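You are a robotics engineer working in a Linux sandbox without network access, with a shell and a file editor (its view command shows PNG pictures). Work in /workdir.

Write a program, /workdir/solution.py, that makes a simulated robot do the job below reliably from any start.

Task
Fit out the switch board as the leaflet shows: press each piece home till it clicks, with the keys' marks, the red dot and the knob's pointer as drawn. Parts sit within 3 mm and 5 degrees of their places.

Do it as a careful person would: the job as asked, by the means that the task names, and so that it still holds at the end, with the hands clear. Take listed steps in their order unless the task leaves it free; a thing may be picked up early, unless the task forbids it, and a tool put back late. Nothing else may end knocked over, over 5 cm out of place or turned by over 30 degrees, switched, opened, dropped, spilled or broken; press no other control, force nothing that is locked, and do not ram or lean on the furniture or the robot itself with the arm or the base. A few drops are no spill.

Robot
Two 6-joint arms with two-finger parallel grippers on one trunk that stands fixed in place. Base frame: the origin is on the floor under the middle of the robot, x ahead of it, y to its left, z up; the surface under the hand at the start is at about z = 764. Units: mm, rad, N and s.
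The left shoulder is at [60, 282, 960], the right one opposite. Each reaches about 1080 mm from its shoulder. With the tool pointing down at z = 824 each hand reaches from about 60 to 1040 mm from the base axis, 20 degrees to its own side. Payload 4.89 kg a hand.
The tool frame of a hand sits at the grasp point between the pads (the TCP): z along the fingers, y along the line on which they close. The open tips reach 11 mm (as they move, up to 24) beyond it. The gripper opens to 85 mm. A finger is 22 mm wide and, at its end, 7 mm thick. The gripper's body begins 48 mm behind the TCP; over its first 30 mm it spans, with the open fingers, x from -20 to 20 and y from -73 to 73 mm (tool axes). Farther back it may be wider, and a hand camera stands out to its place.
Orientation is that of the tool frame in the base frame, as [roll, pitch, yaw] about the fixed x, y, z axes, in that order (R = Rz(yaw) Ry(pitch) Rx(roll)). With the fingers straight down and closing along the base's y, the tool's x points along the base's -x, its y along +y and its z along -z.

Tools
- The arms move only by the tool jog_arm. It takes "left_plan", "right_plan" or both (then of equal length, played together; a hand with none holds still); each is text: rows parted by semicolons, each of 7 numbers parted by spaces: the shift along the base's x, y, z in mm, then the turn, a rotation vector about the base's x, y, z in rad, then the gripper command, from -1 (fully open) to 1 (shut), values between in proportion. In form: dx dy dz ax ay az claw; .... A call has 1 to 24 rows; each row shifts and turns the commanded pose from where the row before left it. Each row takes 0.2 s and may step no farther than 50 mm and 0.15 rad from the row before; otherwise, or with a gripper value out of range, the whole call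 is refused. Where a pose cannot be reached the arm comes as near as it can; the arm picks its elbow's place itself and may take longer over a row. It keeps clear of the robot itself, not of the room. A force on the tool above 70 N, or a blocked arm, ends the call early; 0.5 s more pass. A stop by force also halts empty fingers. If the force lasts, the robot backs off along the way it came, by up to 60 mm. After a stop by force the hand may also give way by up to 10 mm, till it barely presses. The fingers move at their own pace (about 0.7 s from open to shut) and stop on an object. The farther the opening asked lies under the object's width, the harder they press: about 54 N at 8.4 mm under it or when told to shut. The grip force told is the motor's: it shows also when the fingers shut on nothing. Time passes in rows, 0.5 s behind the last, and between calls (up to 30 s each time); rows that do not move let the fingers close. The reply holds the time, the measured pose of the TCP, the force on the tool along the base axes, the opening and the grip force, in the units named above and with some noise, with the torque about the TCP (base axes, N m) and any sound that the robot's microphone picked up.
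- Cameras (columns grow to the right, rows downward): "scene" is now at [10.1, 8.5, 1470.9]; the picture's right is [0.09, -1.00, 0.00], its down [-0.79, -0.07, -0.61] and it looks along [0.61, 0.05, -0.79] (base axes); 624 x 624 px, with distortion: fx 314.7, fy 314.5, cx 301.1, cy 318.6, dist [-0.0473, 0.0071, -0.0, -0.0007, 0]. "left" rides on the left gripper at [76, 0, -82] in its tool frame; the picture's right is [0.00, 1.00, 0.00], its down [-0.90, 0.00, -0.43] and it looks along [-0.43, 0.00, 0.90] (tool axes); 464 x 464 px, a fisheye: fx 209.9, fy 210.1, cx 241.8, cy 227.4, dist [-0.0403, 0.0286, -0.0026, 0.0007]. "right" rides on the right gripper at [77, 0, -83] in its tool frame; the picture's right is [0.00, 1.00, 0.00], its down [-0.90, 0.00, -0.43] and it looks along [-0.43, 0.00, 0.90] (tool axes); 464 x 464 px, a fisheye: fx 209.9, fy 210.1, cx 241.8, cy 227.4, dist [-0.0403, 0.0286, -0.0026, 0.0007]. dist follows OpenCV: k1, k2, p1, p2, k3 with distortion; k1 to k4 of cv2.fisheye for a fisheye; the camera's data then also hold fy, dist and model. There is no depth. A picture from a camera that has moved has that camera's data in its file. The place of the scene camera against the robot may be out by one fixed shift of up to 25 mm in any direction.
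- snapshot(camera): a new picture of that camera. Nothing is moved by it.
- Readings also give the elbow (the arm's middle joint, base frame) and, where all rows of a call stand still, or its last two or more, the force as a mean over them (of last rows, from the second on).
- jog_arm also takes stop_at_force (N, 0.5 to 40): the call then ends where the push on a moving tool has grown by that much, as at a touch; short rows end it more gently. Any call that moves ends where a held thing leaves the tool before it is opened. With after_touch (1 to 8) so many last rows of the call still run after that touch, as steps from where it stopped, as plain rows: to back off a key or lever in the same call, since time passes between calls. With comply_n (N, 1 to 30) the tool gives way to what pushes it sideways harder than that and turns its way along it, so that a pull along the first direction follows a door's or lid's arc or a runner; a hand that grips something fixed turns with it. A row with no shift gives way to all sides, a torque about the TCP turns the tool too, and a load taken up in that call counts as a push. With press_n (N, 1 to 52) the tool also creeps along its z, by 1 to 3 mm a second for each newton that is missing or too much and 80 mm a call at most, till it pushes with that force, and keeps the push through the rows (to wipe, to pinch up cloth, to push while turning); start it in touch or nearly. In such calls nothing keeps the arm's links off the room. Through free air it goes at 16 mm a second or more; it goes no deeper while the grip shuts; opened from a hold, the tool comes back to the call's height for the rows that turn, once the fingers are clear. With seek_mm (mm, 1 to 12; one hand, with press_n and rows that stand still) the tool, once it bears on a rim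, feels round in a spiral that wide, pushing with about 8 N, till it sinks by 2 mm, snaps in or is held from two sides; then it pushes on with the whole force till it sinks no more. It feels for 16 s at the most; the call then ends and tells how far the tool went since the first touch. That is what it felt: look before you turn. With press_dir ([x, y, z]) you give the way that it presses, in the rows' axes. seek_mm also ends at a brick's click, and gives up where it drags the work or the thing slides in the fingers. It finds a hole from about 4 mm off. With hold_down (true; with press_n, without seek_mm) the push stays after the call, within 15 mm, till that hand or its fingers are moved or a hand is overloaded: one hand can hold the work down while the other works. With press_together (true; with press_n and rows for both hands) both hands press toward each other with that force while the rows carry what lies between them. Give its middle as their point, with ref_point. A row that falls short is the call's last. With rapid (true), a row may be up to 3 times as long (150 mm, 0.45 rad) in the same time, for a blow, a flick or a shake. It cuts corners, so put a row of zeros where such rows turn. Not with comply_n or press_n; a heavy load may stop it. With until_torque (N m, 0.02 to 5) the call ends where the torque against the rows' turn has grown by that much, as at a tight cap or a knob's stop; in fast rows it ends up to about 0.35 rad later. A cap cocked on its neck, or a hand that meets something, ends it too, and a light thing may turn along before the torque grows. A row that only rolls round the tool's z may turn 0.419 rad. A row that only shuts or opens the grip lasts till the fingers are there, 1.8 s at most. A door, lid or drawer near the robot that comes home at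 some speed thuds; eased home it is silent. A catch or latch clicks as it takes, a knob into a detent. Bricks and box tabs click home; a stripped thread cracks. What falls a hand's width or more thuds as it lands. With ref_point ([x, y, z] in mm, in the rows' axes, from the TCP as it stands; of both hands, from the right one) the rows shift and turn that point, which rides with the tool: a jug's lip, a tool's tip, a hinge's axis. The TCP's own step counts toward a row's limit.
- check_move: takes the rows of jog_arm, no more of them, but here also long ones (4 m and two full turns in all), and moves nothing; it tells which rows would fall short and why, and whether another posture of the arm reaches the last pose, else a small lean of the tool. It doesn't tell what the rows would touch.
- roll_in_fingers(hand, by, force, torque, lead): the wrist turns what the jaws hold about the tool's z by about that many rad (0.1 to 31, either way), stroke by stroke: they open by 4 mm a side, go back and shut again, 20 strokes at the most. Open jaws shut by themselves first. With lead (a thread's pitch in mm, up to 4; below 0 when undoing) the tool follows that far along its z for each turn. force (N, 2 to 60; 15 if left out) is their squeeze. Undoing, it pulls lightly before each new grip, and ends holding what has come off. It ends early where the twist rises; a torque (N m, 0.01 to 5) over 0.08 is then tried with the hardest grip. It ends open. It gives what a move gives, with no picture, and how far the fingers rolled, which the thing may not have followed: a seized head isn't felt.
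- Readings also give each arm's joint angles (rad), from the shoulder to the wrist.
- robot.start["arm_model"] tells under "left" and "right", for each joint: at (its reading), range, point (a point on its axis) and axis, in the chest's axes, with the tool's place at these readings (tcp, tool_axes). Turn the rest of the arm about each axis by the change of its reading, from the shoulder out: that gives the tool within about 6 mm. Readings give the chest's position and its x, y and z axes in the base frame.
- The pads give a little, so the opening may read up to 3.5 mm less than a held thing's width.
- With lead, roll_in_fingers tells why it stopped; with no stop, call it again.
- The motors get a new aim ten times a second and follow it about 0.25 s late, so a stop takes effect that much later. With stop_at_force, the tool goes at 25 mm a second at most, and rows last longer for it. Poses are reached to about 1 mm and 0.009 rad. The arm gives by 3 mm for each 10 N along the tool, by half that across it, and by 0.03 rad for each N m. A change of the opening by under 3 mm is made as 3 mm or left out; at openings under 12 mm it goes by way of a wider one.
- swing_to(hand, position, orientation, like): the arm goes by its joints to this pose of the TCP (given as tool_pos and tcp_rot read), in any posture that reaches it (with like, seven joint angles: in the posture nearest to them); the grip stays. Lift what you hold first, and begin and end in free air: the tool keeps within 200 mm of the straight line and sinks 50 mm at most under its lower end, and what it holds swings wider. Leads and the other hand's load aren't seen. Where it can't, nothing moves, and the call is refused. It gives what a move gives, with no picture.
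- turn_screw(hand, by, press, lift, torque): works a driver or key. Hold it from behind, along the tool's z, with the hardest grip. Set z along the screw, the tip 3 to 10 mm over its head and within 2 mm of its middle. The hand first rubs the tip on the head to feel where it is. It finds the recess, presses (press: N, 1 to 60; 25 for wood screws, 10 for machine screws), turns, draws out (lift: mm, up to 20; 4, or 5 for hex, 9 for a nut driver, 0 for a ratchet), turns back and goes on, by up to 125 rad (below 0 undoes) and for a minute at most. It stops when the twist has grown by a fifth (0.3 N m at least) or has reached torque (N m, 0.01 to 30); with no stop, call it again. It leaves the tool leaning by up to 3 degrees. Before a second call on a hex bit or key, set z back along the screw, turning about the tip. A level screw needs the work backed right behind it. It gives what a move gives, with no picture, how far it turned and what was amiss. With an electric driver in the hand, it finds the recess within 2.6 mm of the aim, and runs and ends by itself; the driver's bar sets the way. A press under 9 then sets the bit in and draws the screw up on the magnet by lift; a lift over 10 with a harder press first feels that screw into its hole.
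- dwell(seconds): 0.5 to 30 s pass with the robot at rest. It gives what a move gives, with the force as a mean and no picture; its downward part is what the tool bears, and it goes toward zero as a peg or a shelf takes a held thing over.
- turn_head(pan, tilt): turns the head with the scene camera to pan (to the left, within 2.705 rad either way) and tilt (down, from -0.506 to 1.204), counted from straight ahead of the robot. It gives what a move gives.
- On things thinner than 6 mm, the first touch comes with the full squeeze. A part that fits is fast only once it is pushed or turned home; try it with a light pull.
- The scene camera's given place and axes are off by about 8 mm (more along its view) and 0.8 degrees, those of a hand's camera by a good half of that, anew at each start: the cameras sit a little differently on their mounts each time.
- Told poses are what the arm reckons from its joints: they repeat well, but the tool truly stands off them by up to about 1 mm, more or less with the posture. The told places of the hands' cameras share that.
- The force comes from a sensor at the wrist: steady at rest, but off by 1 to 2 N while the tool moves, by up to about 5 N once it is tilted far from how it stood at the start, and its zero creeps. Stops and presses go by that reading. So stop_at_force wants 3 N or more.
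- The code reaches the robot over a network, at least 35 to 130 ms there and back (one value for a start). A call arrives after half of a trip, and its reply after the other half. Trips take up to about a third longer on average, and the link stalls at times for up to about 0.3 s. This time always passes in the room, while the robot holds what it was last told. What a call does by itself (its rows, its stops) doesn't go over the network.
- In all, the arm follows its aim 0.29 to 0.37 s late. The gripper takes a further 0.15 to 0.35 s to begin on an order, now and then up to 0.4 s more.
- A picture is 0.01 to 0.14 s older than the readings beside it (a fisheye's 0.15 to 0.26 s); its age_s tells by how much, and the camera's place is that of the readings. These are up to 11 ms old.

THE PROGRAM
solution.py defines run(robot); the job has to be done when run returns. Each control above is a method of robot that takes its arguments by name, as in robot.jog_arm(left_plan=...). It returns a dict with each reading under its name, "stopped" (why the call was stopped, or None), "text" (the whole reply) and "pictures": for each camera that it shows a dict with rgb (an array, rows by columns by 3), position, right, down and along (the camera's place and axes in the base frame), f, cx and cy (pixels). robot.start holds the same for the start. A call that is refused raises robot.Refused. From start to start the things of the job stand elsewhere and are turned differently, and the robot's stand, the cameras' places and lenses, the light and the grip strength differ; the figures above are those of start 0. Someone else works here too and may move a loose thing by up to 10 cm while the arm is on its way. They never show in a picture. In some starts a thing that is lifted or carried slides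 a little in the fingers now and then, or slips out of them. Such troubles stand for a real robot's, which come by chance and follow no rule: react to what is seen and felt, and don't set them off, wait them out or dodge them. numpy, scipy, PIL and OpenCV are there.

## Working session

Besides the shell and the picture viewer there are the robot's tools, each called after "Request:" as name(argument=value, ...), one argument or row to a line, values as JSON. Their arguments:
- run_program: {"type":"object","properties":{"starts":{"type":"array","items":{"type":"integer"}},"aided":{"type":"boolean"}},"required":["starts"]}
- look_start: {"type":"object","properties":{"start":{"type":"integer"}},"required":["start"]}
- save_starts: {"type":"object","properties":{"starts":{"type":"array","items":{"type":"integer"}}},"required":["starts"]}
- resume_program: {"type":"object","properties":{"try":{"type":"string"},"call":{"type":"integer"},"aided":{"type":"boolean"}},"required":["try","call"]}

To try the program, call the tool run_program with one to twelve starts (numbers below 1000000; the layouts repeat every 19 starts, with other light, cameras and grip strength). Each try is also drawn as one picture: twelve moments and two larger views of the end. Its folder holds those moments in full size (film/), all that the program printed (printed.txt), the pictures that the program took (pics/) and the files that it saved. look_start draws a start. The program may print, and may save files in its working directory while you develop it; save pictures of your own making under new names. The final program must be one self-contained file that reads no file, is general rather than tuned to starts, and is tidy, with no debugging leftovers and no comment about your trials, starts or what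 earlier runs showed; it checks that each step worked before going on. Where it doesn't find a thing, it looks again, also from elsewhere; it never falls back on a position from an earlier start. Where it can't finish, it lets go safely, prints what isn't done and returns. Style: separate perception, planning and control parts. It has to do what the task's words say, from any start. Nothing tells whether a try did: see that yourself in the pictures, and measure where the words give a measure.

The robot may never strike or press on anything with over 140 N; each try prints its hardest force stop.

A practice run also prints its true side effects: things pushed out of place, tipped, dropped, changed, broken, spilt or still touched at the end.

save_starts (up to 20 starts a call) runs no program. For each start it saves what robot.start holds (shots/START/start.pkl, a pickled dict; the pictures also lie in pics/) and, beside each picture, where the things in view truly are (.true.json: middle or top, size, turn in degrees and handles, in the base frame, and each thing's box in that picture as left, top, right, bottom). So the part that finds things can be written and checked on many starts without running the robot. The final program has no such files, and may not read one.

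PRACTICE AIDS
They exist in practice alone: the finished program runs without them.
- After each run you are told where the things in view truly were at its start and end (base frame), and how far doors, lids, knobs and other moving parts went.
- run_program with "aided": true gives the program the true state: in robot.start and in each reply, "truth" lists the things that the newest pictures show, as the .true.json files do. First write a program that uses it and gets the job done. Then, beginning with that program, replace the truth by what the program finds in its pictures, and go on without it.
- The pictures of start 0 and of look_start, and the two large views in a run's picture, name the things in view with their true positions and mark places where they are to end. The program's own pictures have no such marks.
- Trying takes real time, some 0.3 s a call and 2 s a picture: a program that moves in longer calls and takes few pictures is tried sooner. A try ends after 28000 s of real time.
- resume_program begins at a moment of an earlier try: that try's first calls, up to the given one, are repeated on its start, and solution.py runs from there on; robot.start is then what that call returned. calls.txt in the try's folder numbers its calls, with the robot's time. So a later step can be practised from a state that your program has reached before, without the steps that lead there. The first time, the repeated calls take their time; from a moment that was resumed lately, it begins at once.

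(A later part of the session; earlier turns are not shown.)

```bash
cd /workdir && cat src/e_planning.py
```

```text
# ----- room ------------------------------------------------------------------

def clearance(points, bodies, enough=12.0):
    """The least distance from some points to some (shape, pose) pairs, up to a distance that is enough."""
    least = enough
    for shape, where in bodies:
        local = apply(inverse(where), points)
        near = local[((local > shape.corners.min(0) - enough) & (local < shape.corners.max(0) + enough)).all(1)]
        if len(near):
            least = min(least, -shape.depth_inside(near.astype(np.float32)).max())
    return least


def hand_clearance(tool, gap, bodies):
    return clearance(apply(tool, hand_points(whole(gap))), bodies)


def backed(tool, distance):
    """A tool pose drawn back along its fingers."""
    return shifted(tool, -distance * tool[:3, 2])


def drawn_back(tool, level):
    """A tool pose drawn back along its fingers till the hand is above a level."""
    lowest = apply(tool, hand_points(30))[:, 2].min()
    return backed(tool, max(level - lowest, 0) / max(-tool[2, 2], 0.5))


# ----- holds -----------------------------------------------------------------

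PAD = 11.0    # half the width of a finger
HALF_TURN = pose(turn(np.pi * Z))


@dataclass(eq=False)
class Hold:
    """A way in which the jaws hold a part."""
    kind: Kind
    grip: np.ndarray          # the tool's pose in the part's frame
    width: float
    firmness: float = 1.0     # 0 to 1
    skew: float = 0.0         # the angle between the pads and the faces that they meet

    @property
    def flipped(self):
        return Hold(self.kind, self.grip @ HALF_TURN, self.width, self.firmness, self.skew)

    def closed(self, grip, width):
        """The hold that comes about when the jaws shut at a pose: they square the part and centre it."""
        closing, centre = grip[:3, 1], self.kind.shape.centre
        square = unit(closing * (1, 1, 0)) if self.kind.round else max((X, -X, Y, -Y), key=lambda axis: axis @ closing)
        rotation = levelling(closing, square)
        place = centre + rotation @ (grip[:3, 3] - centre)
        return Hold(self.kind, pose(rotation @ grip[:3, :3], place - square * (square @ place)), width, self.firmness)

    @property
    def lean(self):
        """How far the tool leans when the part stands upright."""
        return angle_between(self.grip[:3, 2], -Z)


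def span_under_pads(points, sides, tips, margin=0.0):
    """How far points, in the tool's axes, reach toward each pad, for pads at each side shift and tip depth."""
    under = (np.abs(points[:, 0] - sides[:, None]) < PAD + margin) & (points[:, 2] < tips[:, None] + margin)
    return np.where(under, points[:, 1], 99).min(1), np.where(under, points[:, 1], -99).max(1)


def holds_along(kind, rotation, sides, skew=0.0, step=1.5):
    """The sound holds for a tool turned by a rotation in the part's frame and shifted sideways by given amounts."""
    shape = kind.shape
    skin = ((shape.skin - shape.centre) @ rotation).astype(np.float32)
    first, last = skin[:, 2].min(), skin[:, 2].max()
    sides, tips = np.array(list(itertools.product(sides, np.arange(first + 4, min(last + 2, first + 44), step)))).T
    spans, wider = span_under_pads(skin, sides, tips), span_under_pads(skin, sides, tips, 2.0)
    widths = spans[1] - spans[0]
    firmness = 1.0 * ((widths > 8) & (widths < 70) & (wider[1] - spans[1] < 1) & (spans[0] - wider[0] < 1))
    points, normals, areas, owner = shape.surface
    areas = areas * (shape.colours[owner] != MINT)     # a ball turns between flat pads
    points, normals, middles = (points - shape.centre) @ rotation, normals @ rotation, []
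    for sign, reach in zip((-1, 1), spans):
        facing = sign * normals[:, 1] > 0.85
        across, out, deep = points[facing].T
        under = (np.abs(across - sides[:, None]) < PAD - 1) & (deep < tips[:, None] - 0.5)
        touch = under * areas[facing] * np.exp(-np.abs(out - reach[:, None]) / (0.5 + 6 * skew)) + 1e-9
        area = touch.sum(1) + 1e-9
        middle = np.array([touch @ across, touch @ deep]) / area
        overlap = tips - middle[1] + 1.7 * np.sqrt(np.maximum(touch @ deep ** 2 / area - middle[1] ** 2, 0))
        firmness *= np.sqrt(np.sqrt(np.minimum(area / 180, 1)) * np.clip(overlap / 11, 0, 1)
                            * np.clip(1 - 0.03 * np.abs(middle[0] - sides), 0, 1))
        middles.append(middle)
    firmness *= np.clip(1 - 3 * np.linalg.norm(middles[1] - middles[0], axis=0) / np.maximum(widths, 1), 0, 1)
    return [Hold(kind, pose(rotation, shape.centre + rotation @ (sides[i], (spans[0][i] + spans[1][i]) / 2,
                                                                 tips[i] - finger_reach(widths[i]))),
                 float(widths[i]), float(firmness[i]), skew)
            for i in np.argsort(-firmness, kind="stable") if firmness[i] > 0.15]


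def tip_corners(hold):
    """The corners of the finger tips in the part's frame."""
    return apply(hold.grip, [(x, y * (hold.width / 2 + 8), finger_reach(hold.width))
                             for x in (-PAD, PAD) for y in (-1, 1)])


def varied(holds, apart, count):
    """The firmest holds that lie apart from each other."""
    chosen = []
    for hold in holds:
        if len(chosen) < count and all(np.linalg.norm(hold.grip[:3, 3] - c.grip[:3, 3]) > apart for c in chosen):
            chosen.append(hold)
    return chosen


def either_way(holds):
    """Each hold with the camera on the one side and on the other, the firmest first."""
    return [turned for hold in sorted(holds, key=lambda h: -h.firmness) for turned in (hold, hold.flipped)]


def closing_axes(kind):
    return [turn(k * np.pi / 6 * Z) @ X for k in range(6)] if kind.round else [X, Y]


@lru_cache(maxsize=None)
def top_holds(kind):
    """The holds from straight above with which a part can be pressed home."""
    holds = []
    for closing in closing_axes(kind):
        high = [h for h in holds_along(kind, frame(closing, -Z), [0.0], step=0.5) if tip_corners(h)[:, 2].min() > 2.1]
        holds += varied(high, 1.4, 8)
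    return either_way(holds)


@lru_cache(maxsize=None)
def side_holds(kind):
    """The holds from a side, through which a part that is held from below can be turned over."""
    holds = []
    for closing in closing_axes(kind)[::3 if kind.round else 1]:
        for sign in (-1, 1):
            holds += varied(holds_along(kind, frame(closing, sign * np.cross(Z, closing)), np.arange(-24, 25, 3.0)), 7, 4)
    return either_way(holds)


# ----- from the table to the seat --------------------------------------------

@dataclass
class Move:
    """A planned step: the arm, the hold that it takes, its tool's pose, its opening before, and the cost."""
    arm: Kinematics
    hold: Hold
    tool: np.ndarray
    opening: float
    cost: float
    giver_tool: np.ndarray = None


def tightness(room):
    """The cost of having only so much room."""
    return 0.15 * max(0.0, 4.5 - room) ** 1.5


class Planner:
    """Finds the steps that bring a part into one seat."""

    def __init__(self, bench, arms, seat, spurned=()):
        self.bench, self.arms, self.seat = bench, arms, seat
        self.spurned = spurned      # tool poses at which a pick has failed
        self.known = {}

    def other(self, arm):
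        return self.arms[1] if arm is self.arms[0] else self.arms[0]

    def insertion(self, arm, hold, short=0.0, near=None):
        """The best way to bring a held part home, or to so many mm short of it; turns near a given one are preferred."""
        if near is not None:
            return min(self.insertions(arm, hold, short), default=None,
                       key=lambda move: move.cost + 0.1 * distance_between(move.tool, near)[1])
        if (arm, hold, short) not in self.known:
            self.known[arm, hold, short] = min(self.insertions(arm, hold, short), key=lambda m: m.cost, default=None)
        return self.known[arm, hold, short]

    def insertions(self, arm, hold, short):
        if hold.lean > 0.45 or hold.skew > 0.06:
            return
        home, turns = self.bench.seat_pose(self.seat), hold.kind.symmetry or 12
        for k in range(turns):
            tool = home @ pose(turn(2 * np.pi * k / turns * Z)) @ hold.grip
            joints = [arm.joints_for(shifted(tool, height * Z)) for height in (0, 75)]
            if all(j is not None for j in joints):
                end = shifted(tool, short * Z)
                beside = hand_clearance(shifted(end, 3 * Z), hold.width + 6, self.bench.parts())
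                if min(beside, hand_clearance(end, hold.width, self.bench.obstacles())) > 0.8:
                    yield Move(arm, hold, tool, hold.width + 6, 2.5 * hold.lean + tightness(beside)
                               + 0.02 * abs(joints[0][5]) - 0.8 * np.log(hold.firmness))

    def meeting(self, giver, held, taken):
        """A pose of the part in front of the board at which one arm has one hold and the other arm the other."""
        taker = self.other(giver)
        first, second = held.grip[:3, 2], taken.grip[:3, 2]
        leftward = (second - first) * (1 if giver is self.arms[0] else -1)
        upright = frame(leftward, -first - second).T
        spot = apply(self.bench.board, (-240, 0, 0))
        for lift, yaw, pitch in itertools.product((0, 40), (0, 0.35, -0.35), (0, -0.25)):
            rotation = turn(yaw * Z) @ turn(pitch * Y) @ upright
            centre = np.array([spot[0], 0.4 * spot[1], self.bench.safe_level + 10 + lift])
            where = pose(rotation, centre - rotation @ held.kind.shape.centre)
            tools = [(arm, backed(where @ hold.grip, back)) for arm, hold in ((giver, held), (taker, taken))
                     for back in (0, 60)]
            if all(arm.joints_for(tool, 0.25) is not None and tool[2, 2] < -0.42 for arm, tool in tools):
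                return where
        return None

    def hand_over(self, giver, held, again=True, preferred=None):
        """The cheapest way for the other arm to take a part so that it can go on to its seat."""
        taker, best = self.other(giver), None
        from_below = held.lean > 2.2
        if from_below and not again:
            return None
        for hold in side_holds(held.kind) if from_below else top_holds(held.kind):
            if not 0.95 < angle_between(held.grip[:3, 2], hold.grip[:3, 2]) < 2.15:
                continue
            if best is not None and 1 - 0.8 * np.log(hold.firmness) > best.cost:
                break
            room = self.room_between(held, hold)
            if room < 1.8:
                continue
            onward = self.hand_over(taker, hold, False) if from_below else self.insertion(taker, hold)
            where = onward and self.meeting(giver, held, hold)
            if where is not None:
                facing = -hold.grip[:3, 0] @ held.grip[:3, 2]
                cost = 1 + onward.cost + tightness(room) + 0.15 * (1 - facing) - from_below * np.log(hold.firmness)
                if preferred is not None and distance_between(hold.grip, preferred.hold.grip)[1] > 0.1:
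                    cost += 0.5
                if best is None or cost < best.cost:
                    best = Move(taker, hold, where @ hold.grip, hold.width + 12, cost, where @ held.grip)
        return best

    @staticmethod
    def room_between(held, taken):
        """How near two hands come as one closes on a part and the other lets go of it."""
        room = 12.0
        for given_gap, taken_gap, back in ((0, 12, 0), (10, 0, 0), (0, 12, 25)):
            giver = [(hand_shape(whole(held.width + given_gap)), held.grip), (WRIST, held.grip)]
            room = min(room, hand_clearance(backed(taken.grip, back), taken.width + taken_gap, giver))
            if room < 1.8:
                break
        return room

    def tool_turns(self, where, kind):
        """Rotations of the tool with which to reach down for a part, each with its skew."""
        rotation = where[:3, :3]
        closings = [rotation @ axis for axis in closing_axes(kind)]
        if kind.round and abs(rotation[2, 2]) < 0.97:
            closings = [unit(np.cross(Z, rotation[:, 2]))] + (closings if abs(rotation[2, 2]) > 0.7 else [])
        outward = unit((where[:3, 3] - apply(self.bench.board, (-700, 0, 0))) * (1, 1, 0))
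        turns = []
        for closing in (c for c in closings if abs(c[2]) < 0.62):
            square = frame(closing, -Z + closing * closing[2])
            approaches = [axis * -np.sign(axis[2]) for axis in rotation.T if abs(axis @ closing) < 0.01]
            approaches += [turn(angle * closing) @ square[:, 2] for angle in (0, 0.25, -0.25, 0.5, -0.5)]
            approaches += [unit(lean * outward - Z) for lean in (0, 0.15, 0.3)]
            for approach in approaches:
                candidate, skew = frame(closing, approach), abs(np.arcsin(approach @ closing))
                if approach[2] < -0.78 and skew < 0.5 and all(
                        np.linalg.norm(candidate - known) > 0.08 for known, _ in turns):
                    turns.append((candidate, skew))
        return turns

    def pick_holds(self, sighting):
        """Holds on a loose part that keep the tips off what it lies on."""
        where, kind, holds = sighting.where, sighting.kind, []
        for rotation, skew in self.tool_turns(where, kind):
            found = holds_along(kind, where[:3, :3].T @ rotation, np.arange(-27, 28, 1.5), skew)
            if found:
                corners = apply(inverse(self.bench.board) @ where, np.vstack([tip_corners(h) for h in found]))
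                free = -GROUND.depth_inside(corners).reshape(-1, 4).max(1)
                holds += varied([h for h, room in zip(found, free) if room > 2.5], 3.5, 14)
        if where[2, 2] > 0.75:
            holds += top_holds(kind)[::2]
        return holds

    def pick(self, sighting, preferred=None):
        """The cheapest way to take up a loose part; a preferred move's arm and turn get a discount."""
        options, upright = [], -0.8 * np.log(top_holds(sighting.kind)[0].firmness)
        for hold in self.pick_holds(sighting):
            ahead = 1 + upright if hold.lean > 0.45 else min(1 + upright, 2.5 * hold.lean - 0.8 * np.log(hold.firmness))
            for turned, arm in itertools.product((hold, hold.flipped), self.arms):
                tool = sighting.where @ turned.grip
                cost = (0.8 * angle_between(tool[:3, 2], -Z) + 4 * hold.skew - 0.8 * np.log(hold.firmness)
                        + 0.0005 * np.linalg.norm(tool[:3, 3] - arm.points[0]))
                cost += sum(np.all(distance_between(tool, other) < np.array([8, 0.3])) for other in self.spurned)
                if preferred is not None:
                    cost += 0.25 * (arm is not preferred.arm) + 0.25 * (distance_between(tool, preferred.tool)[1] > 0.5)
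                options.append((ahead, Move(arm, turned, tool, 0, cost)))
        best, bodies = None, self.bench.obstacles(sighting)
        for ahead, move in sorted(options, key=lambda option: option[0] + option[1].cost):
            if best is not None and move.cost + ahead + 0.1 > best.cost:
                break
            if self.fits_around(move, sighting, bodies) and (best is None or move.cost + ahead < best.cost):
                onward = self.insertion(move.arm, move.hold) or self.hand_over(move.arm, move.hold)
                move.cost += 4.0 if onward is None else onward.cost
                if best is None or move.cost < best.cost:
                    best = move
        return best

    def fits_around(self, move, sighting, bodies):
        """Whether a pick is in reach and has room; sets its opening and adds the cost of a tight fit."""
        tool, width = move.tool, move.hold.width
        lifted = drawn_back(shifted(tool, 20 * Z), self.bench.safe_level + 25)
        if move.arm.joints_for(tool) is None or move.arm.joints_for(lifted) is None:
            return False
        if hand_clearance(tool, width, bodies) < 1.5:
            return False
        costs = {}
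        for spare in (14, 10, 6):
            room = min(hand_clearance(backed(tool, back), width + spare, bodies + [sighting.body]) for back in (0, 25))
            if room > 1.5:
                costs[spare] = tightness(room) + 0.02 * (14 - spare)
            if room > 3:
                break
        if not costs:
            return False
        spare = min(costs, key=costs.get)
        move.opening = width + spare
        move.cost += costs[spare] + 2.0 * (hand_clearance(tool, move.opening, [(SIDELINES, self.bench.board)]) < 0)
        return True


def resting_place(bench, arm, hold):
    """The tool's pose with which a held part comes to lie on a free bit of the table in front of the board."""
    shape, fingers = hold.kind.shape, hold.grip[:3, 2]
    down = max(np.r_[np.eye(3), -np.eye(3)], key=lambda d: d @ fingers)
    flat = levelling(down + max(angle_between(down, fingers) / 0.45 - 1, 0) * fingers, -Z)
    flat = turn(signed_angle(flat @ hold.grip[:3, 0], -X, Z) * Z) @ flat
    side = np.sign(arm.points[0][1])
    for y, x, yaw in itertools.product((60, 130, -10, 200, -80), (-225, -280), (0, 1.5, -1.5)):
        rotation = turn(yaw * Z) @ flat
        spot = apply(bench.board, (x, side * y, TABLE_LEVEL))
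        where = pose(rotation, spot - (rotation @ shape.centre) * (1, 1, 0) - (shape.corners @ rotation[2]).min() * Z)
        if all(np.linalg.norm((s.centre - spot)[:2]) > 80 for s in bench.loose) and \
                arm.joints_for(where @ hold.grip) is not None:
            return where @ hold.grip
    return None


# ----- places to look from ---------------------------------------------------

def calibration_poses(board, distance, sign):
    """Tool poses from which the camera sees the plate at a distance, turned and leaning in several ways."""
    turns = [turn(lean) @ turn(yaw * Z) @ DOWN for yaw, lean in (
        (0, 0 * Y), (1.3, -0.15 * Y), (-1.3, -0.15 * Y), (0, -0.55 * Y), (0, -0.55 * sign * X))]
    return [pose(t, board[:3, 3] - t @ (distance * unit((-0.15, 0, 1)) + CAMERA_IN_TOOL)) for t in turns]


def viewpoints(bench, arm, tool, spot, phase):
    """Two reachable tool poses beside a given one, from which the camera sees a spot from different sides."""
    around = [shifted(tool, 55 * turn((phase + k * np.pi / 3) * Z) @ X) for k in range(6)] + [tool]
    eyes = [(t, apply(t, CAMERA_IN_TOOL)) for t in around if arm.joints_for(t) is not None
            and hand_clearance(t, 85, bench.obstacles()) > 10 and apply(inverse(t), spot)[0] > -20]
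    board = inverse(bench.board)
    eyes = [(t, eye) for t, eye in eyes if not BOX.hides(apply(board, [spot]), apply(board, eye))[0]] or eyes
    pairs = list(itertools.combinations(eyes, 2))
    if not pairs:
        return [tool]
    best = max(pairs, key=lambda pair: np.linalg.norm(pair[0][1] - pair[1][1])
               - 0.4 * sum(np.linalg.norm((eye - spot)[:2]) for _, eye in pair))
    return [t for t, _ in best]


def lookout(bench, arm, body, tools, gap):
    """A tool pose from which a camera best sees a part from the side while the other hand goes through some poses."""
    shape, where = body
    spot, local = apply(where, shape.centre), inverse(tools[0])
    bodies = bench.obstacles() + [(part, tool) for tool in tools for part in (hand_shape(85), WRIST)]
    options = []
    for azimuth, elevation, distance in itertools.product(np.radians(np.arange(70, 171, 20)), (0.5, 0.7), (160, 195)):
        out = turn(np.sign(arm.points[0][1]) * azimuth * Z) @ X
        eye = spot + distance * (np.cos(elevation) * out + np.sin(elevation) * Z)
        edges = apply(where, shape.visible_edges(apply(inverse(where), eye))[0])
        share = 1 - hand_shape(whole(gap)).hides(apply(local, edges), apply(local, eye)).mean()
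        apart = min(angle_between(eye - spot, apply(tools[0], CAMERA_IN_TOOL) - spot), 1.0)
        for side in (1, -1):
            rotation = frame(side * out, -np.cos(0.55) * Z - np.sin(0.55) * out)
            options.append((share * apart * 160 / distance - 0.3 * elevation - 0.1 * (1 + rotation[0, 0]),
                            pose(rotation, eye - rotation @ CAMERA_IN_TOOL)))
    for _, tool in sorted(options, key=lambda option: -option[0]):
        if arm.joints_for(tool, 0.25) is not None and clearance(apply(tool, hand_points(0)), bodies, 20) > 18:
            return tool
    return None


def overview(bench, arm, place):
    """A tool pose that has the camera look down from a place in the board's frame, or from as near as can be."""
    eye = apply(bench.board, place)
    for back, lean in itertools.product((0, 35, 70, 105, 140), (0, 0.15, 0.3, 0.45)):
        rotation = turn(-lean * Y) @ DOWN
        tool = pose(rotation, eye - (back + 60 * lean) * X - rotation @ CAMERA_IN_TOOL)
        tool = drawn_back(tool, bench.safe_level + 10)
        if arm.joints_for(tool) is not None and hand_clearance(tool, 85, bench.obstacles()) > 10:
            return tool
    return None
```

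```bash
cd /workdir && sed -n 1,330p src/f_control.py
```

```text
# =============================================================================
# Control
# =============================================================================

STILL = np.zeros(6)


class Setback(Exception):
    """A step did not come off; a spot tells where things may have changed by that."""

    def __init__(self, reason, spot=None):
        super().__init__(reason)
        self.spot = spot


class Rig:
    """The robot with its newest readings."""

    def __init__(self, robot):
        self.robot, self.readings = robot, robot.start
        self.clicks = 0
        self.hands = [Hand(self, "left"), Hand(self, "right")]

    def call(self, control, **arguments):
        try:
            self.readings = getattr(self.robot, control)(**arguments)
        except self.robot.Refused as refusal:
            raise Setback(f"a move was refused: {refusal}") from None
        heard = [line for line in self.readings["text"].splitlines() if line.startswith("heard")]
        self.clicks += any("snap" in line or "click" in line for line in heard)
        return self.readings["stopped"]

    def picture(self, camera):
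        return self.robot.snapshot(camera=camera)["pictures"][camera]


class Hand:
    """One arm with its gripper and its camera."""

    def __init__(self, rig, side):
        self.rig, self.side = rig, side
        self.sign = 1 if side == "left" else -1
        self.arm = Kinematics(rig.robot.start, side)
        self.claw = -1.0
        self.mount = None      # how the camera truly sits against its told place
        self.hold = None

    @property
    def other(self):
        return self.rig.hands[self.side == "left"]

    @property
    def tool(self):
        readings = self.rig.readings
        return pose(Rotation.from_euler("xyz", readings[f"{self.side}_tcp_rot"]).as_matrix(),
                    readings[f"{self.side}_tool_pos"])

    @property
    def gap(self):
        return self.rig.readings[f"{self.side}_finger_gap"]

    @property
    def load(self):
        """The held part's shape and pose."""
        return self.hold.kind.shape, self.tool @ inverse(self.hold.grip)

    def play(self, steps, **options):
        plan = "; ".join(" ".join(f"{value:.5f}" for value in (*step, self.claw)) for step in steps)
        return self.rig.call("jog_arm", **{f"{self.side}_plan": plan}, **options)

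    def jog(self, steps, **options):
        """Play rows of shifts and turns; tells why they were stopped, if they were."""
        for first in range(0, len(steps), 24):
            stopped = self.play(steps[first:first + 24], **options)
            if self.hold is not None and stopped and not options:
                self.play([STILL] * 3)
            if self.hold is not None and self.gap < 8:
                self.hold = None
                raise Setback("the part slipped out of the fingers", self.tool[:3, 3])
            if stopped:
                return stopped
        return None

    def follow(self, path, pace=48.0, **options):
        """Go through some poses in rows that are as long as the pace allows."""
        steps, last, limit = [], path[0], np.array([pace, 0.145])
        for here, ahead in zip(path[1:], path[2:] + [None]):
            if ahead is None or np.any(distance_between(last, ahead) > limit):
                count = int(np.max(distance_between(last, here) / limit)) + 1
                steps += [offset_between(last, here) / count] * count
                last = here
        return self.jog(steps + [STILL] * 2, **options)

    def move(self, goal, pace=48.0, level=None):
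        """Go straight to a pose through free air, on the way no lower than a level."""
        for _ in range(3):
            path = self.arm.path(self.tool, goal)
            if level is not None:
                path[1:-1] = [self.raised(tool, level - 3) for tool in path[1:-1]]
            stopped = self.follow(path, pace)
            shift, angle = distance_between(self.tool, goal)
            if shift < 3 and angle < 0.03:
                return
            if stopped and "force" in stopped:
                break
        raise Setback(f"the {self.side} hand did not get where it was sent")

    def feel(self, goal, force=5.0):
        """Go slowly toward a pose; tells whether a touch ended that."""
        return bool(self.follow(self.arm.path(self.tool, goal), 4.0, stop_at_force=force))

    def raised(self, tool, level):
        """A pose moved up till the hand and its load are above a level."""
        points = hand_points(whole(self.gap))
        if self.hold is not None:
            points = np.vstack([points, apply(inverse(self.hold.grip), self.hold.kind.shape.corners)])
        return shifted(tool, max(level - tool[2, 3] - (points @ tool[2, :3]).min(), 0) * Z)

    def travel(self, goal, level):
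        """Go up to a level, across, and down to a pose."""
        start, end = self.raised(self.tool, level), self.raised(goal, level)
        if start[2, 3] > self.tool[2, 3] + 4:
            self.move(start, 30.0)
        if end[2, 3] > goal[2, 3] + 4:
            self.move(end, level=level)
            self.move(goal, 20.0)
        else:
            self.move(goal, level=level)

    def park(self, level):
        """Go out of the way, by the joints if there is no straight way."""
        home = pose(DOWN, (430, 440 * self.sign, 1000))
        if distance_between(self.tool, home)[0] > 10:
            try:
                self.travel(home, level)
            except Setback:
                self.rig.call("swing_to", hand=self.side, position=home[:3, 3].tolist(), orientation=[np.pi, 0, np.pi],
                              like=list(self.rig.robot.start[f"{self.side}_joint angles"]))

    def open(self, gap=85.0):
        self.hold, claw = None, float(np.clip(1 - gap / 42.6, -1, 1))
        if claw != self.claw:
            self.claw = claw
            self.jog([STILL])

    def shut(self):
        if self.claw < 1:
            self.claw = 1.0
            self.jog([STILL])

    def press(self, force, **options):
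        """Push straight down with a force."""
        return self.jog([STILL] * 5, press_n=force, press_dir=[0, 0, -1], **options)

    def look(self):
        return View(self.rig.picture(self.side), self.mount,
                    [(hand_shape(whole(hand.gap)), hand.tool) for hand in (self, self.other)])


class Scout:
    """Moves the cameras about and keeps what is known of the bench up to date."""

    FIRST_LOOKS = ((70, 60), (70, 170), (70, 280), (-170, 280), (-170, 170), (-170, 60))
    SECOND_LOOKS = ((50, 80), (120, 170), (50, 280), (-100, 170), (-220, 280), (-220, 80))
    WIDE_LOOKS = ((110, 40), (110, 200), (190, 300), (110, 380), (-60, 380), (-60, 220), (-260, 380), (-260, 210),
                  (-260, 50))

    def __init__(self, rig):
        self.rig, self.hands = rig, rig.hands
        self.bench = None
        self.phase = 0.0       # turns the ring of viewpoints, so that no second look repeats the first

    @property
    def level(self):
        return TABLE_HEIGHT + 130 if self.bench is None else self.bench.safe_level

    def nearest_hand(self, spot):
        return self.hands[int(spot[1] < 0)]

    def look(self, hand):
        view = hand.look()
        weigh_colours(view, self.bench)
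        return view

    def views_from(self, hand, tools):
        """Pictures taken with open fingers at those tool poses that there are."""
        hand.other.park(self.level)
        hand.open()
        views = []
        for tool in tools:
            if tool is not None:
                hand.travel(tool, self.level)
                views.append(self.look(hand))
        return views

    def overviews(self, hand, places, height=185):
        return self.views_from(hand, [overview(self.bench, hand.arm, (x, y, height)) for x, y in places])

    # ----- the board

    def sight_bench(self):
        """Find the board and the leaflet roughly with the scene camera, turning the head if need be."""
        for aim in (None, (0.0, 0.9), (0.4, 0.8), (-0.4, 0.8)):
            if aim is not None:
                self.rig.call("turn_head", pan=aim[0], tilt=aim[1])
            view = View(self.rig.picture("scene"))
            board, match = spot_board(view, (700, 0, TABLE_HEIGHT - TABLE_LEVEL), 300, np.radians(np.arange(-30, 31, 2)))
            if match > 0.45:
                return Bench(board, spot_leaflet(view, board))
        raise Setback("the switch board is not to be seen")

    def calibrate(self, hand):
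        """Look at the bare plate from several sides to learn how the camera sits; gives the board's pose."""
        board, views = self.bench.board, []
        for view in self.overviews(hand, [(-50, 0)], 240):
            board = spot_board(view, board[:3, 3], 90, yaw_of(board) + np.radians(np.arange(-6, 7, 2)))[0]
        for distance in (175, 200, 160):
            tools = [hand.raised(tool, self.level + 5) for tool in calibration_poses(board, distance, hand.sign)]
            views += self.views_from(hand, [tool for tool in tools if hand.arm.joints_for(tool) is not None])
            result = calibrate(views, board)
            if result is not None and result[2] < 0.4:
                hand.mount = result[0]
                return result[1]
        raise Setback(f"the {hand.side} camera does not make out the cover plate")

    def prepare(self):
        """Find the board, set up both hand cameras and take stock of the parts."""
        for hand in self.hands:
            hand.park(self.level)
        self.bench = bench = self.sight_bench()
        behind, views = inverse(bench.board) @ bench.leaflet, []
        for hand in self.hands:
            bench.board = self.calibrate(hand)
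            bench.leaflet = bench.board @ behind
            views += self.overviews(hand, np.multiply(self.FIRST_LOOKS, (1, hand.sign)))
        self.take_stock(views, (-270, 220), (-350, 350))

    def find_board_again(self):
        bench = self.bench
        for hand in self.hands:
            for view in self.overviews(hand, [(-40, 0)], 200):
                board = track_board(view, bench.board, bench.parts())
                if board is None:
                    yaws = yaw_of(bench.board) + np.radians(np.arange(-30, 31, 2))
                    board = track_board(view, spot_board(view, bench.board[:3, 3], 130, yaws)[0], [])
                if board is not None:
                    bench.board = board
                    return
        raise Setback("the switch board is not to be found")

    # ----- the loose parts

    def take_stock(self, views, xs, ys):
        """Replace what is known of the loose parts in a region of the board's frame by what views show."""
        bench = self.bench
        found = find_parts(views, bench, xs, ys)
        for old in bench.loose:
            x, y, _ = apply(inverse(bench.board), old.centre)
            inside = xs[0] + 15 < x < xs[1] - 15 and ys[0] + 15 < y < ys[1] - 15
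            looked_at = inside and len(views_of(old.centre, views, bench.screens(old))) > 1
            if not looked_at and not overlaps(old, [s.body for s in found]):
                found.append(old)
        bench.loose = found

    def take_stock_near(self, views, spot, reach):
        x, y, _ = apply(inverse(self.bench.board), spot)
        self.take_stock(views, (x - reach, x + reach), (y - reach, y + reach))

    def look_closely(self, hand, tool, spot):
        """Take stock next to a spot from two sides of a tool pose; gives the views."""
        views = self.views_from(hand, viewpoints(self.bench, hand.arm, tool, spot, self.phase))
        self.take_stock_near(views, spot, 75)
        return views

    def look_around(self, spot):
        """Take stock of the surroundings of a spot."""
        corners = [apply(inverse(self.bench.board), spot) + 85 * turn((self.phase + (k + 0.5) * np.pi / 2) * Z) @ X
                   for k in range(4)]
        self.take_stock_near(self.overviews(self.nearest_hand(spot), [c[:2] for c in corners], 165), spot, 150)

    def search(self, wide):
        """Look the table over again."""
        places = np.add(self.WIDE_LOOKS if wide else self.SECOND_LOOKS, 25 * turn(3 * self.phase * Z)[0, :2])
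        views = [view for hand in self.hands for view in self.overviews(hand, places * (1, hand.sign))]
        self.take_stock(views, (-420, 340) if wide else (-340, 260), (-480, 480) if wide else (-400, 400))

    # ----- a part at its seat

    def post_lookout(self, hand, body, tools):
        """Bring the other hand's camera to where it sees a part under this hand from the side."""
        other = hand.other
        tool = lookout(self.bench, other.arm, body, tools, hand.gap)
        if tool is None or distance_between(other.tool, tool)[0] > 15:
            other.park(self.level)
            if tool is not None:
                other.shut()
                other.travel(tool, self.level)

    def inspect(self, hand, body):
        """Views of a part over the plate from both hands; the plate brings the two cameras into line."""
        bench, (own, side) = self.bench, (hand.look(), hand.other.look())
        board = track_board(own, bench.board, bench.parts() + [body])
        if board is None:
            raise Setback("the switch board has moved")
        bench.board, from_side = board, track_board(side, board, bench.parts() + [body])
        if from_side is not None:
            side.pose = board @ inverse(from_side) @ side.pose
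        for view in (own, side):
            weigh_colours(view, bench)
        return [own, side]

    def height_in_seat(self, hand, seat):
        """How far above home a part stands in a seat under a hand; None if it is not there as it should be."""
        views = self.inspect(hand, (seat.kind.shape, self.bench.seat_pose(seat)))
        home = self.bench.seat_pose(seat)
        seen = find_seated(seat.kind, home, views, self.bench.screens(), hand.hold is not None)
        return None if seen is None else seen.where[2, 3] - home[2, 3]

    def look_at_seat(self, seat):
        """Bring both cameras to a seat; gives the hand that is above it."""
        home = self.bench.seat_pose(seat)
        hand = self.nearest_hand(home[:3, 3])
        hand.other.park(self.level)
        hand.open()
        hand.travel(hand.raised(pose(DOWN, home[:3, 3]), self.level + 10), self.level)
        self.post_lookout(hand, (seat.kind.shape, home), [hand.tool])
        return hand
```

```bash
cd /workdir && sed -n 330,630p src/f_control.py; cat hooks.py dev.py
```

```text
class Fitter:
    """Fills one seat: fetches a part, turns it upright and presses it home."""

    ATTEMPTS = 8
    PRESSES = (24, 33, 42, 52)

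    def __init__(self, scout, seat):
        self.scout, self.rig, self.bench = scout, scout.rig, scout.bench
        self.seat, self.kind = seat, seat.kind
        self.clicks = self.rig.clicks      # the count before this part was brought to its seat
        self.spurned = []                  # tool poses at which a pick has failed
        self.doubted = []                  # places from which the part seemed to have gone
        self.planner = None

    @property
    def clicked(self):
        return self.rig.clicks > self.clicks

    @property
    def home(self):
        return self.bench.seat_pose(self.seat)

    def hand_of(self, arm):
        return next(hand for hand in self.rig.hands if hand.arm is arm)

    def travel(self, hand, goal):
        hand.travel(goal, self.bench.safe_level)

    def park(self, hand):
        hand.park(self.bench.safe_level)

    # ----- taking a part up

    def candidates(self):
        """The likeliest sightings of this kind of part, as many as are missing."""
        sightings = sorted((s for s in self.bench.loose if s.kind is self.kind), key=lambda s: -s.fitness)
        return sightings[:self.bench.missing(self.kind)]

    def choose(self):
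        """The part that is the easiest to take, or one that lies on the plate, and the way to take it."""
        for wide in (False, True):
            if not self.candidates():
                self.scout.search(wide)
        if not self.candidates():
            raise Setback("it is not to be seen")
        plans = [(s, self.planner.pick(s)) for s in self.candidates()]
        if all(move is None for _, move in plans):
            raise Setback("there is no room to grip it", plans[0][0].centre)
        return min(((s, move) for s, move in plans if move is not None),
                   key=lambda plan: plan[1].cost - 10 * (plan[0].centre[2] > self.bench.board[2, 3] - 2))

    def take_up(self):
        """Pick up a part; gives the hand that holds it."""
        bench, (sighting, move) = self.bench, self.choose()
        spot = sighting.centre
        views = self.scout.look_closely(self.hand_of(move.arm), drawn_back(move.tool, bench.safe_level), spot)
        near = [s for s in bench.loose if s.kind is self.kind and np.linalg.norm(s.centre - spot) < 60]
        if not near:
            raise Setback("it is not where it was", spot)
        sighting = min(near, key=lambda s: np.linalg.norm(s.centre - spot))
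        for _ in range(3):
            move = self.planner.pick(sighting, move)
            if move is None:
                raise Setback("there is no room to grip it")
            hand = self.hand_of(move.arm)
            self.park(hand.other)
            self.travel(hand, drawn_back(move.tool, bench.safe_level))
            hand.open(move.opening)
            hand.move(backed(move.tool, 45), 20.0)
            views.append(self.scout.look(hand))
            if not still_there(sighting, views[-1], bench.screens(sighting)) and \
                    all(np.linalg.norm(sighting.centre - place) > 2.5 for place in self.doubted):
                self.doubted.append(sighting.centre)
                raise Setback("it has moved", sighting.centre)
            before, sighting.where = sighting.where, refine(sighting, views[-3:], bench)
            shift, angle = distance_between(before, sighting.where)
            if shift < 2.5 and angle < 0.1:
                break
        self.spurned.append(sighting.where @ move.hold.grip)
        self.grip(hand, sighting.where, move.hold)
        bench.loose.remove(sighting)
        hand.move(shifted(hand.tool, 20 * Z), 8.0)
        hand.move(drawn_back(hand.tool, bench.safe_level + 25), 25.0)
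        return hand

    def grip(self, hand, where, hold):
        """Close on a part from just behind the hold, and check by the opening that the jaws have it."""
        goal, opening = where @ hold.grip, hand.gap
        hand.move(backed(goal, 32), 12.0)
        touched = hand.feel(goal) and distance_between(hand.tool, goal)[0] > 3
        if not touched:
            hand.shut()
            if -4.5 - 25 * hold.skew < hand.gap - hold.width < 3 + 15 * hold.skew:
                hand.hold = hold.closed(inverse(where) @ hand.tool, hand.gap)
                return
            hand.open(max(opening, hand.gap + 6))
        hand.move(backed(goal, 60), 15.0)
        raise Setback("a finger met something on the way" if touched else "the jaws did not close on it as planned")

    def check_hold(self, hand, views):
        """Learn from views how the part now sits between the jaws."""
        seen = find_held(self.kind, hand.load[1], hand.tool, views, self.bench.screens())
        if seen.support < 0.3:
            raise Setback("it is not to be made out between the jaws")
        hand.hold = Hold(self.kind, inverse(seen.where) @ hand.tool, hand.gap, hand.hold.firmness)

    # ----- turning it upright

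    def hand_over(self, giver):
        """Pass the part to the other hand; gives that hand."""
        taker, move = giver.other, self.planner.hand_over(giver.arm, giver.hold)
        for _ in range(3):
            if move is None:
                raise Setback("the other hand cannot take it")
            self.park(taker)
            taker.open(move.opening)
            self.travel(giver, move.giver_tool)
            self.travel(taker, backed(move.tool, 60))
            self.check_hold(giver, [self.scout.look(giver), self.scout.look(taker)])
            move, where = self.planner.hand_over(giver.arm, giver.hold, preferred=move), giver.load[1]
            if move is not None and distance_between(where @ move.hold.grip, taker.tool)[1] < 0.45:
                taker.open(move.opening)
                self.grip(taker, where, move.hold)
                giver.open(giver.gap + 12)
                giver.move(backed(giver.tool, 60), 15.0)
                return taker
        raise Setback("it does not stay put in the fingers")

    def lay_down(self, hand):
        """Lay the held part on the table in front of the board; gives the place."""
        self.park(hand.other)
        goal = resting_place(self.bench, hand.arm, hand.hold)
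        if goal is not None:
            self.travel(hand, shifted(goal, 30 * Z))
        hand.feel(shifted(hand.tool, (TABLE_HEIGHT - 15 - hand.tool[2, 3]) * Z), 4.0)
        spot = apply(hand.load[1], self.kind.shape.centre)
        hand.move(shifted(hand.tool, 1.5 * Z))
        hand.open(hand.gap + 14)
        hand.move(backed(hand.tool, 50), 15.0)
        return spot

    # ----- fitting it

    def line_up(self, hand):
        """Hold the part above its seat and see how it sits; gives the tool's pose with the part home, if there is one."""
        move = self.planner.insertion(hand.arm, hand.hold, 6.0, hand.tool)
        for _ in range(4):
            if move is None:
                break
            planned, hover = move.tool, hand.raised(move.tool, self.bench.safe_level)
            shift, angle = distance_between(hand.tool, hover)
            if shift > 20 or angle > 0.15:
                self.park(hand.other)
            self.travel(hand, hover)
            self.scout.post_lookout(hand, hand.load, [hover, planned])
            self.check_hold(hand, self.scout.inspect(hand, hand.load))
            move = self.planner.insertion(hand.arm, hand.hold, 6.0, hand.tool)
            if move is not None and np.all(distance_between(move.tool, planned) < np.array([6, 0.1])):
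                return move.tool
        return None

    def enter(self, hand, goal, seek):
        """Lower the held part into its seat, perhaps feeling round for the opening; tells whether it went in."""
        def sunk():
            return self.clicked or hand.tool[2, 3] - goal[2, 3] < self.kind.depth / 2

        hand.move(shifted(goal, (self.kind.depth + 6) * Z), 10.0)
        hand.feel(goal, 4.0)
        if not sunk():
            hand.press(self.PRESSES[0], comply_n=3)
        if not sunk() and seek:
            hand.press(2)
            hand.press(self.PRESSES[0], seek_mm=4)
        return sunk()

    def press_home(self, hand, clicks):
        """Press harder and harder till there is one click more than a given count."""
        for force in self.PRESSES:
            if self.rig.clicks == clicks:
                hand.press(force, comply_n=6)

    def insert(self, hand):
        """Put the held part into its seat and let go of it; tells whether the hold suited that."""
        for seek in (False, False, True):
            goal = self.line_up(hand)
            if goal is None:
                return False
            self.clicks = self.rig.clicks
            entered = self.enter(hand, goal, seek)
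            if entered:
                self.press_home(hand, self.clicks)
            hand.press(2)
            if self.clicked or entered and self.scout.height_in_seat(hand, self.seat) is not None:
                hand.open(hand.gap + 7)
                hand.move(hand.raised(hand.tool, self.bench.safe_level + 10), 15.0)
                hand.open()
                return True
            hand.move(hand.raised(hand.tool, self.bench.safe_level), 8.0)
        raise Setback("it does not go into its seat")

    def push_in(self, hand, height):
        """Press a part that stands in its seat with the shut finger tips."""
        top = apply(self.home, (0, 0, height + self.kind.shape.corners[:, 2].max()))
        tools = [pose(turn(yaw * Z) @ DOWN, top + finger_reach(0) * Z) for yaw in (0, np.pi / 2, -np.pi / 2)]
        tool = next((tool for tool in tools if hand.arm.joints_for(shifted(tool, 40 * Z)) is not None), None)
        if tool is None:
            raise Setback("its seat is out of reach")
        self.park(hand.other)
        hand.move(hand.raised(hand.tool, self.bench.safe_level + 15))
        hand.shut()
        self.travel(hand, shifted(tool, 10 * Z))
        clicks = self.rig.clicks
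        hand.feel(shifted(tool, -20 * Z), 4.0)
        self.press_home(hand, clicks)
        hand.press(2)
        hand.move(hand.raised(hand.tool, self.bench.safe_level), 15.0)

    def make_sure(self, hand):
        """See whether the part stands in its seat, and push it home if it stands proud or has not clicked."""
        for pushes in range(3):
            height = self.scout.height_in_seat(hand, self.seat)
            if height is None:
                return False
            if height < 1.2 and (self.clicked or pushes) or height < 2.5 and self.clicked and pushes:
                return True
            self.push_in(hand, height)
            hand = self.scout.look_at_seat(self.seat)
        raise Setback("it does not click home", self.home[:3, 3])

    def attempt(self):
        self.planner = Planner(self.bench, [hand.arm for hand in self.rig.hands], self.seat, self.spurned)
        hand = self.take_up()
        for _ in range(4):
            if self.insert(hand):
                if not self.make_sure(hand):
                    raise Setback("it did not stay in its seat", self.home[:3, 3])
                return
            hand = self.hand_over(hand)
        raise Setback("it cannot be turned upright")

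    def free_hands(self):
        """Park the empty hands and lay down what is held; gives the places where parts were laid."""
        for hand in self.rig.hands:
            if hand.hold is None:
                self.park(hand)
        return [self.lay_down(hand) for hand in self.rig.hands if hand.hold is not None]

    def recover(self, spot):
        """Take stock after a setback; tells whether the part has turned out to be in its seat."""
        self.scout.phase += 0.4
        spots = self.free_hands() + ([] if spot is None else [spot])
        self.scout.find_board_again()
        if spot is not None and np.linalg.norm((spot - self.home[:3, 3])[:2]) < 30:
            if self.make_sure(self.scout.look_at_seat(self.seat)):
                return True
        for place in spots:
            self.scout.look_around(place)
        return False

    def fill(self):
        """Fill the seat, with fresh attempts after setbacks; gives the last setback if all fail."""
        setback = None
        for _ in range(self.ATTEMPTS):
            try:
                if setback is None or not self.recover(setback.spot):
                    self.attempt()
                self.bench.filled.append(self.seat)
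                return None
            except Setback as trouble:
                setback = trouble
        self.free_hands()
        return setback


def fit_out(scout, troubles):
    """Go through the leaflet's steps, then once more through those that are left; notes what stood in the way."""
    for seat in SEATS + SEATS:
        if seat.carrier is not None and scout.bench.missing(seat.carrier):
            troubles[seat] = f"the {seat.carrier.name} is not in"
        elif seat not in scout.bench.filled:
            troubles[seat] = Fitter(scout, seat).fill()


def run(robot):
    scout, troubles = Scout(Rig(robot)), {}
    try:
        scout.prepare()
        fit_out(scout, troubles)
        for hand in scout.hands:
            hand.park(scout.level)
    except Setback as setback:
        troubles = {seat: troubles.get(seat, setback) for seat in SEATS}
    for seat, trouble in troubles.items():
        if trouble is not None:
            print(f"Not done: the {seat.kind.name} at {seat.position[:2]} on the plate, as {trouble}.")


# ---- development hooks (not part of the final file) ----
import pickle, time, traceback
np.set_printoptions(suppress=True, precision=1, linewidth=200)
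LOG = dict(views=[], calls=[]); OUT = open('trace.txt', 'w'); STATE = dict(truth=[], n=0)
def P(*a): print('[%4.0f #%d]' % (STATE['rig'].readings['t'], STATE['n']), *a, file=OUT, flush=True)
def deg(a, b): return np.degrees(offset_between(a, b)[3:])
def TR(kind, where):
    c = apply(where, kind.shape.centre); T = [t for t in STATE['truth'] if t['name'] == kind.name and 'centre' in t]
    if not T: return ''
    t = min(T, key=lambda t: np.linalg.norm(t['centre'] - c)); d = c - t['centre']; tilt = np.degrees(angle_between(where[:3, 2], Z)) - t['tilt']
    yaw = (np.degrees(yaw_of(where)) - 90 - t['yaw'] + 180) % 360 - 180
    if kind.symmetry != 1: yaw = (yaw + 90) % 180 - 90 if kind.symmetry else 0
    if t['tilt'] > 20: yaw = 0
    return f" ERR{d} t{tilt:.0f} y{yaw:.0f}" + (' !!!' if np.linalg.norm(d) > 3 or abs(tilt) > 5 or abs(yaw) > 5 else '')
def S(s): return 'None' if s is None else f"{s.kind.name} {s.centre} tilt{np.degrees(angle_between(s.where[:3,2],Z)):.0f} yaw{np.degrees(yaw_of(s.where)):.0f} m{s.merit:.0f} f{s.fill:.2f} s{s.support:.2f} l{s.leak:.2f} k{s.marked:.2f}" + TR(s.kind, s.where)
def M(m): return 'None' if m is None else f"cost{m.cost:.2f} w{m.hold.width:.0f}/{m.opening:.0f} firm{m.hold.firmness:.2f} skew{m.hold.skew:.2f} lean{m.hold.lean:.2f} toollean{angle_between(m.tool[:3,2],-Z):.2f} at{m.tool[:3,3]}"
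def pack(x):
    if isinstance(x, View): LOG['views'][x.tag]['pose'] = x.pose.copy(); return ('view', x.tag)
    if isinstance(x, Kind): return ('kind', x.name)
    if isinstance(x, Shape): return ('shape', next((k.name for k in KINDS if k.shape is x), 'FIXTURE' if x is FIXTURE else 'BOX'))
    if isinstance(x, Sighting): return ('sighting', x.kind.name, x.where.copy())
    if isinstance(x, Bench): return ('bench', x.board.copy(), x.leaflet.copy(), pack(x.loose), [SEATS.index(s) for s in x.filled])
    if isinstance(x, (list, tuple)): return [pack(y) for y in x]
    return x
def spy(name, show):
    f = globals()[name]
    def g(*a):
        args = pack(a); t = time.process_time(); r = f(*a); LOG['calls'].append((name, STATE['n'], args, pack(r), STATE['truth']))
        line = show(r, *a)
        if line: P(name, line, '(%.1fs)' % (time.process_time() - t))
        return r
    globals()[name] = g
spy('find_parts', lambda r, *a: ':' + ''.join('\n        ' + S(s) for s in r))
spy('find_held', lambda r, k, e, tool, v, o: f"{S(r)} slid {(r.centre - apply(e, k.shape.centre)) @ tool[:3,:3]} {deg(e, r.where) @ tool[:3,:3]}")
spy('find_seated', lambda r, k, h, *a: S(r) + ('' if r is None else f' off {r.where[:3,3]-h[:3,3]}'))
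spy('still_there', lambda r, *a: '' if r else 'False')
spy('refine', lambda r, s, *a: f'{r[:3,3]-s.where[:3,3]} {deg(s.where, r)}' + TR(s.kind, r))
spy('track_board', lambda r, v, b, o: 'None' if r is None else f'{r[:3,3]-b[:3,3]} {np.degrees(yaw_of(r)):.2f} s%.2f n%d' % edge_support(COVER, r, [v], o))
spy('calibrate', lambda r, *a: r and f'{r[0][:3,3]} {r[1][:3,3]} {np.degrees(yaw_of(r[1])):.2f} e{r[2]:.2f}')
_lookout = lookout
def lookout(bench, arm, body, tools, gap):
    r = _lookout(bench, arm, body, tools, gap); P('lookout', None if r is None else apply(r, CAMERA_IN_TOOL) - body[1][:3, 3]); return r
def method(cls, name, show):
    f = getattr(cls, name)
    def g(self, *a, **k):
        t = time.process_time(); r = f(self, *a, **k); line = show(self, r, *a, **k)
        if line: P(name, line, '(%.1fs)' % (time.process_time() - t))
        return r
    setattr(cls, name, g)
def called(self, r, *a, **k):
    STATE['n'] += 1; heard = [l for l in self.readings['text'].splitlines() if l.startswith('heard')]
    if heard or (r and 'as was asked' not in r): return f'{heard} {r}'
def _picture(self, camera):
    reply = self.robot.snapshot(camera=camera); STATE['n'] += 1; now = self.readings['t']
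    new = [t for t in reply.get('truth', []) if t['name'] in [k.name for k in KINDS] + ['switch board'] and 'centre' in t]
    new = [{k: t[k] for k in ('name', 'centre', 'tilt', 'yaw')} for t in new]
    STATE['truth'] = new + [t for t in STATE['truth'] if t['name'] not in [n['name'] for n in new] or t['name'] == 'piano switch' and all(np.linalg.norm(np.subtract(t['centre'], n['centre'])) > 20 for n in new)][:14]
    return reply['pictures'][camera]
Rig.picture = _picture
def looked(self, r):
    r.tag = len(LOG['views']); LOG['views'].append(dict(call=STATE['n'], side=self.side, mount=self.mount, hands=[(h.gap, h.tool) for h in (self, self.other)], bench=pack(STATE['scout'].bench)))
def FO(s): return np.array(s.rig.readings[f'{s.side}_contact_force'])
method(Rig, 'call', called); method(Hand, 'look', looked)
method(Hand, 'feel', lambda s, r, goal, *a: f'{s.side} touch={r} off {s.tool[:3,3]-goal[:3,3]} F{FO(s)}')
method(Hand, 'press', lambda s, r, f, **k: f'{f} {k} {s.tool[:3,3]} F{FO(s)} gap{s.gap}')
method(Hand, 'shut', lambda s, r: s.gap > 5 and f'{s.side} gap {s.gap} F{FO(s)}')
method(Planner, 'pick', lambda s, r, x, *a: f"{x.kind.name} {x.centre} {r and 'LR'[s.arms.index(r.arm)]} {M(r)}")
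method(Fitter, 'line_up', lambda s, r, *a: None if r is None else f'home {r[:3,3]} lean {np.degrees(angle_between(r[:3,2],-Z)):.1f}')
method(Fitter, 'hand_over', lambda s, r, *a: f'to {r.side}')
method(Fitter, 'lay_down', lambda s, r, *a: f'at {r}')
method(Fitter, 'push_in', lambda s, r, *a: 'PUSHED')
method(Fitter, 'fill', lambda s, r: f'======== {s.kind.name} {r}')
_move = Hand.move
def move(self, goal, *a, **k):
    try: _move(self, goal, *a, **k)
    except Setback:
        P('MOVE FAILED', self.side, self.tool[:3, 3], '->', goal[:3, 3], 'z', (goal[:3, 2] * 100).round(), 'x', (goal[:3, 0] * 100).round(), deg(self.tool, goal), self.arm.joints_for(goal, 0), self.rig.readings['text'][-300:].replace('\n', ' | ')); raise
Hand.move = move
_sb = Setback.__init__
def _init(self, m, spot=None): _sb(self, m, spot); P('SETBACK', m, spot)
Setback.__init__ = _init
_si = Scout.__init__
def _sinit(self, rig): _si(self, rig); STATE.update(rig=rig, scout=self); LOG['start'] = {k: v for k, v in rig.robot.start.items() if k != 'pictures'}
Scout.__init__ = _sinit
_fi = Fitter.attempt
def _attempt(self):
    STATE['attempts'] = STATE.get('attempts', 0) + 1
    if STATE['attempts'] > 26: raise RuntimeError('too many attempts')
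    P('ATTEMPT', self.kind.name); _fi(self)
Fitter.attempt = _attempt
_run = run
def run(robot):
    try: _run(robot)
    except Exception: P(traceback.format_exc()); raise
    finally: pickle.dump(LOG, open('log.pkl', 'wb')); P('cpu', time.process_time())
import os; os.environ['OMP_NUM_THREADS']=os.environ['OPENBLAS_NUM_THREADS']='1'
import glob, json, pickle, time, sys
for f in sorted(glob.glob('/workdir/src/[a-f]*.py')): exec(compile(open(f).read(),f,'exec'))
np.set_printoptions(suppress=True,precision=3,linewidth=200,legacy='1.25')
from camlib import save, grid
RUNS=[19,21,22,23,26,27,30,32,35,36]; KN={k.name:k for k in KINDS}
def crop(view,p,size=75,n=200,draw=()):
    p=np.array(p,float); z=unit(p-view.eye); x=unit(view.pose[:3,0]-z*(z@view.pose[:3,0])); y=np.cross(z,x)
    t=(np.arange(n)+.5)*size/n-size/2
    im=(np.clip(view.sample(view.image,view.project(p+t[None,:,None]*x+t[:,None,None]*y),cv2.INTER_CUBIC),0,1)*255).astype(np.uint8).copy()
    for shape,T in draw:
        P=apply(T,shape.visible_edges(apply(inverse(T),view.eye))[0]); d=P-view.eye; Q=view.eye+d*(np.linalg.norm(p-view.eye)/(d@z))[:,None]-p
        for q in Q: cv2.circle(im,(int(((q@x+size/2)*n/size-.5)*16),int(((q@y+size/2)*n/size-.5)*16)),10,(255,0,255),-1,cv2.LINE_AA,4)
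    return im
class Run:
    def __init__(s,name):
        s.dir=glob.glob(f'/workdir/runs/{name}')[0]; s.log=pickle.load(open(s.dir+'/log.pkl','rb')); s.cache={}
        s.files=sorted((f[:-4] for f in glob.glob(s.dir+'/pics/*t.png') if '/000_' not in f),key=lambda f:int(f.split('/')[-1].split('_')[0]))
    def view(s,i):
        if i not in s.cache:
            e=s.log['views'][i]; f=s.files[i]; assert f.endswith(e['side']); pic=json.load(open(f+'.json')); pic['rgb']=cv2.imread(f+'.png')[...,::-1]
            v=View(pic,e['mount'],[(hand_shape(whole(g)),t) for g,t in e['hands']]); v.tag=i; v.call=e['call']; v.bench=s.unpack(e['bench'])
            if 'pose' in e: v.pose=e['pose']
            weigh_colours(v,v.bench)
            if len(s.cache)>30: s.cache.pop(next(iter(s.cache)))
            s.cache[i]=v
        return s.cache[i]
    def at(s,call): return s.view(next(i for i,e in enumerate(s.log['views']) if e['call']==call))
    def unpack(s,x):
        if isinstance(x,tuple) and isinstance(x[0],str):
            if x[0]=='view': return s.view(x[1])
            if x[0]=='kind': return KN[x[1]]
            if x[0]=='shape': return KN[x[1]].shape if x[1] in KN else globals()[x[1]]
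            if x[0]=='sighting': return Sighting(KN[x[1]],x[2].copy())
            if x[0]=='bench':
                b=Bench(x[1],x[2]); b.loose=s.unpack(x[3]); b.filled=[SEATS[i] for i in x[4]]; return b
        if isinstance(x,list): return [s.unpack(y) for y in x]
        return x
    def call(s,name,n):
        c=next(c for c in s.log['calls'] if c[0]==name and c[1]==n); return s.unpack(c[2]),s.unpack(c[3])
    def calls(s,name): return [(c[1],c[2],c[3],c[4]) for c in s.log['calls'] if c[0]==name]
    @property
    def arms(s): return [Kinematics(s.log['start'],x) for x in('left','right')]
def S(s): return 'None' if s is None else f"{s.kind.name} {s.centre} tilt{np.degrees(angle_between(s.where[:3,2],Z)):.0f} yaw{np.degrees(yaw_of(s.where)):.0f} m{s.merit:.0f} f{s.fill:.2f} s{s.support:.2f} l{s.leak:.2f} k{s.marked:.2f}"
def full(v): return (v.image*255).astype(np.uint8)
import copy
def evid(v,colour):
    w=copy.copy(v); e=(v.evidence[colour] if np.isscalar(colour) else v.evidence[list(colour)].max(0)).astype(np.float32); w.image=np.dstack([np.clip(e/2,0,1),np.clip(e/2,0,1)*.8,np.clip(-e/2,0,1)]); return w
LEAF={0:-24,1:42,2:15,3:-6,4:105,5:60,6:25,7:36,8:36,9:39,10:0,11:6,12:33,13:51,14:21,15:51,16:-85,17:30,18:36}
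def survey(s):
    cal=pickle.load(open('/workdir/calib.pkl','rb')); log=pickle.load(open(f'/workdir/runs/007_start{s}/log.pkl','rb')); board=cal[s]['bleft']
    V=[View(v['pic'],cal[s][v['side']],[(hand_shape(whole(v['gap'])),v['tool'])]) for v in log['views']]
    bench=Bench(board,shifted(board,LEAF[s%19]*Y))
    for v in V: weigh_colours(v,bench)
    return V,bench
```

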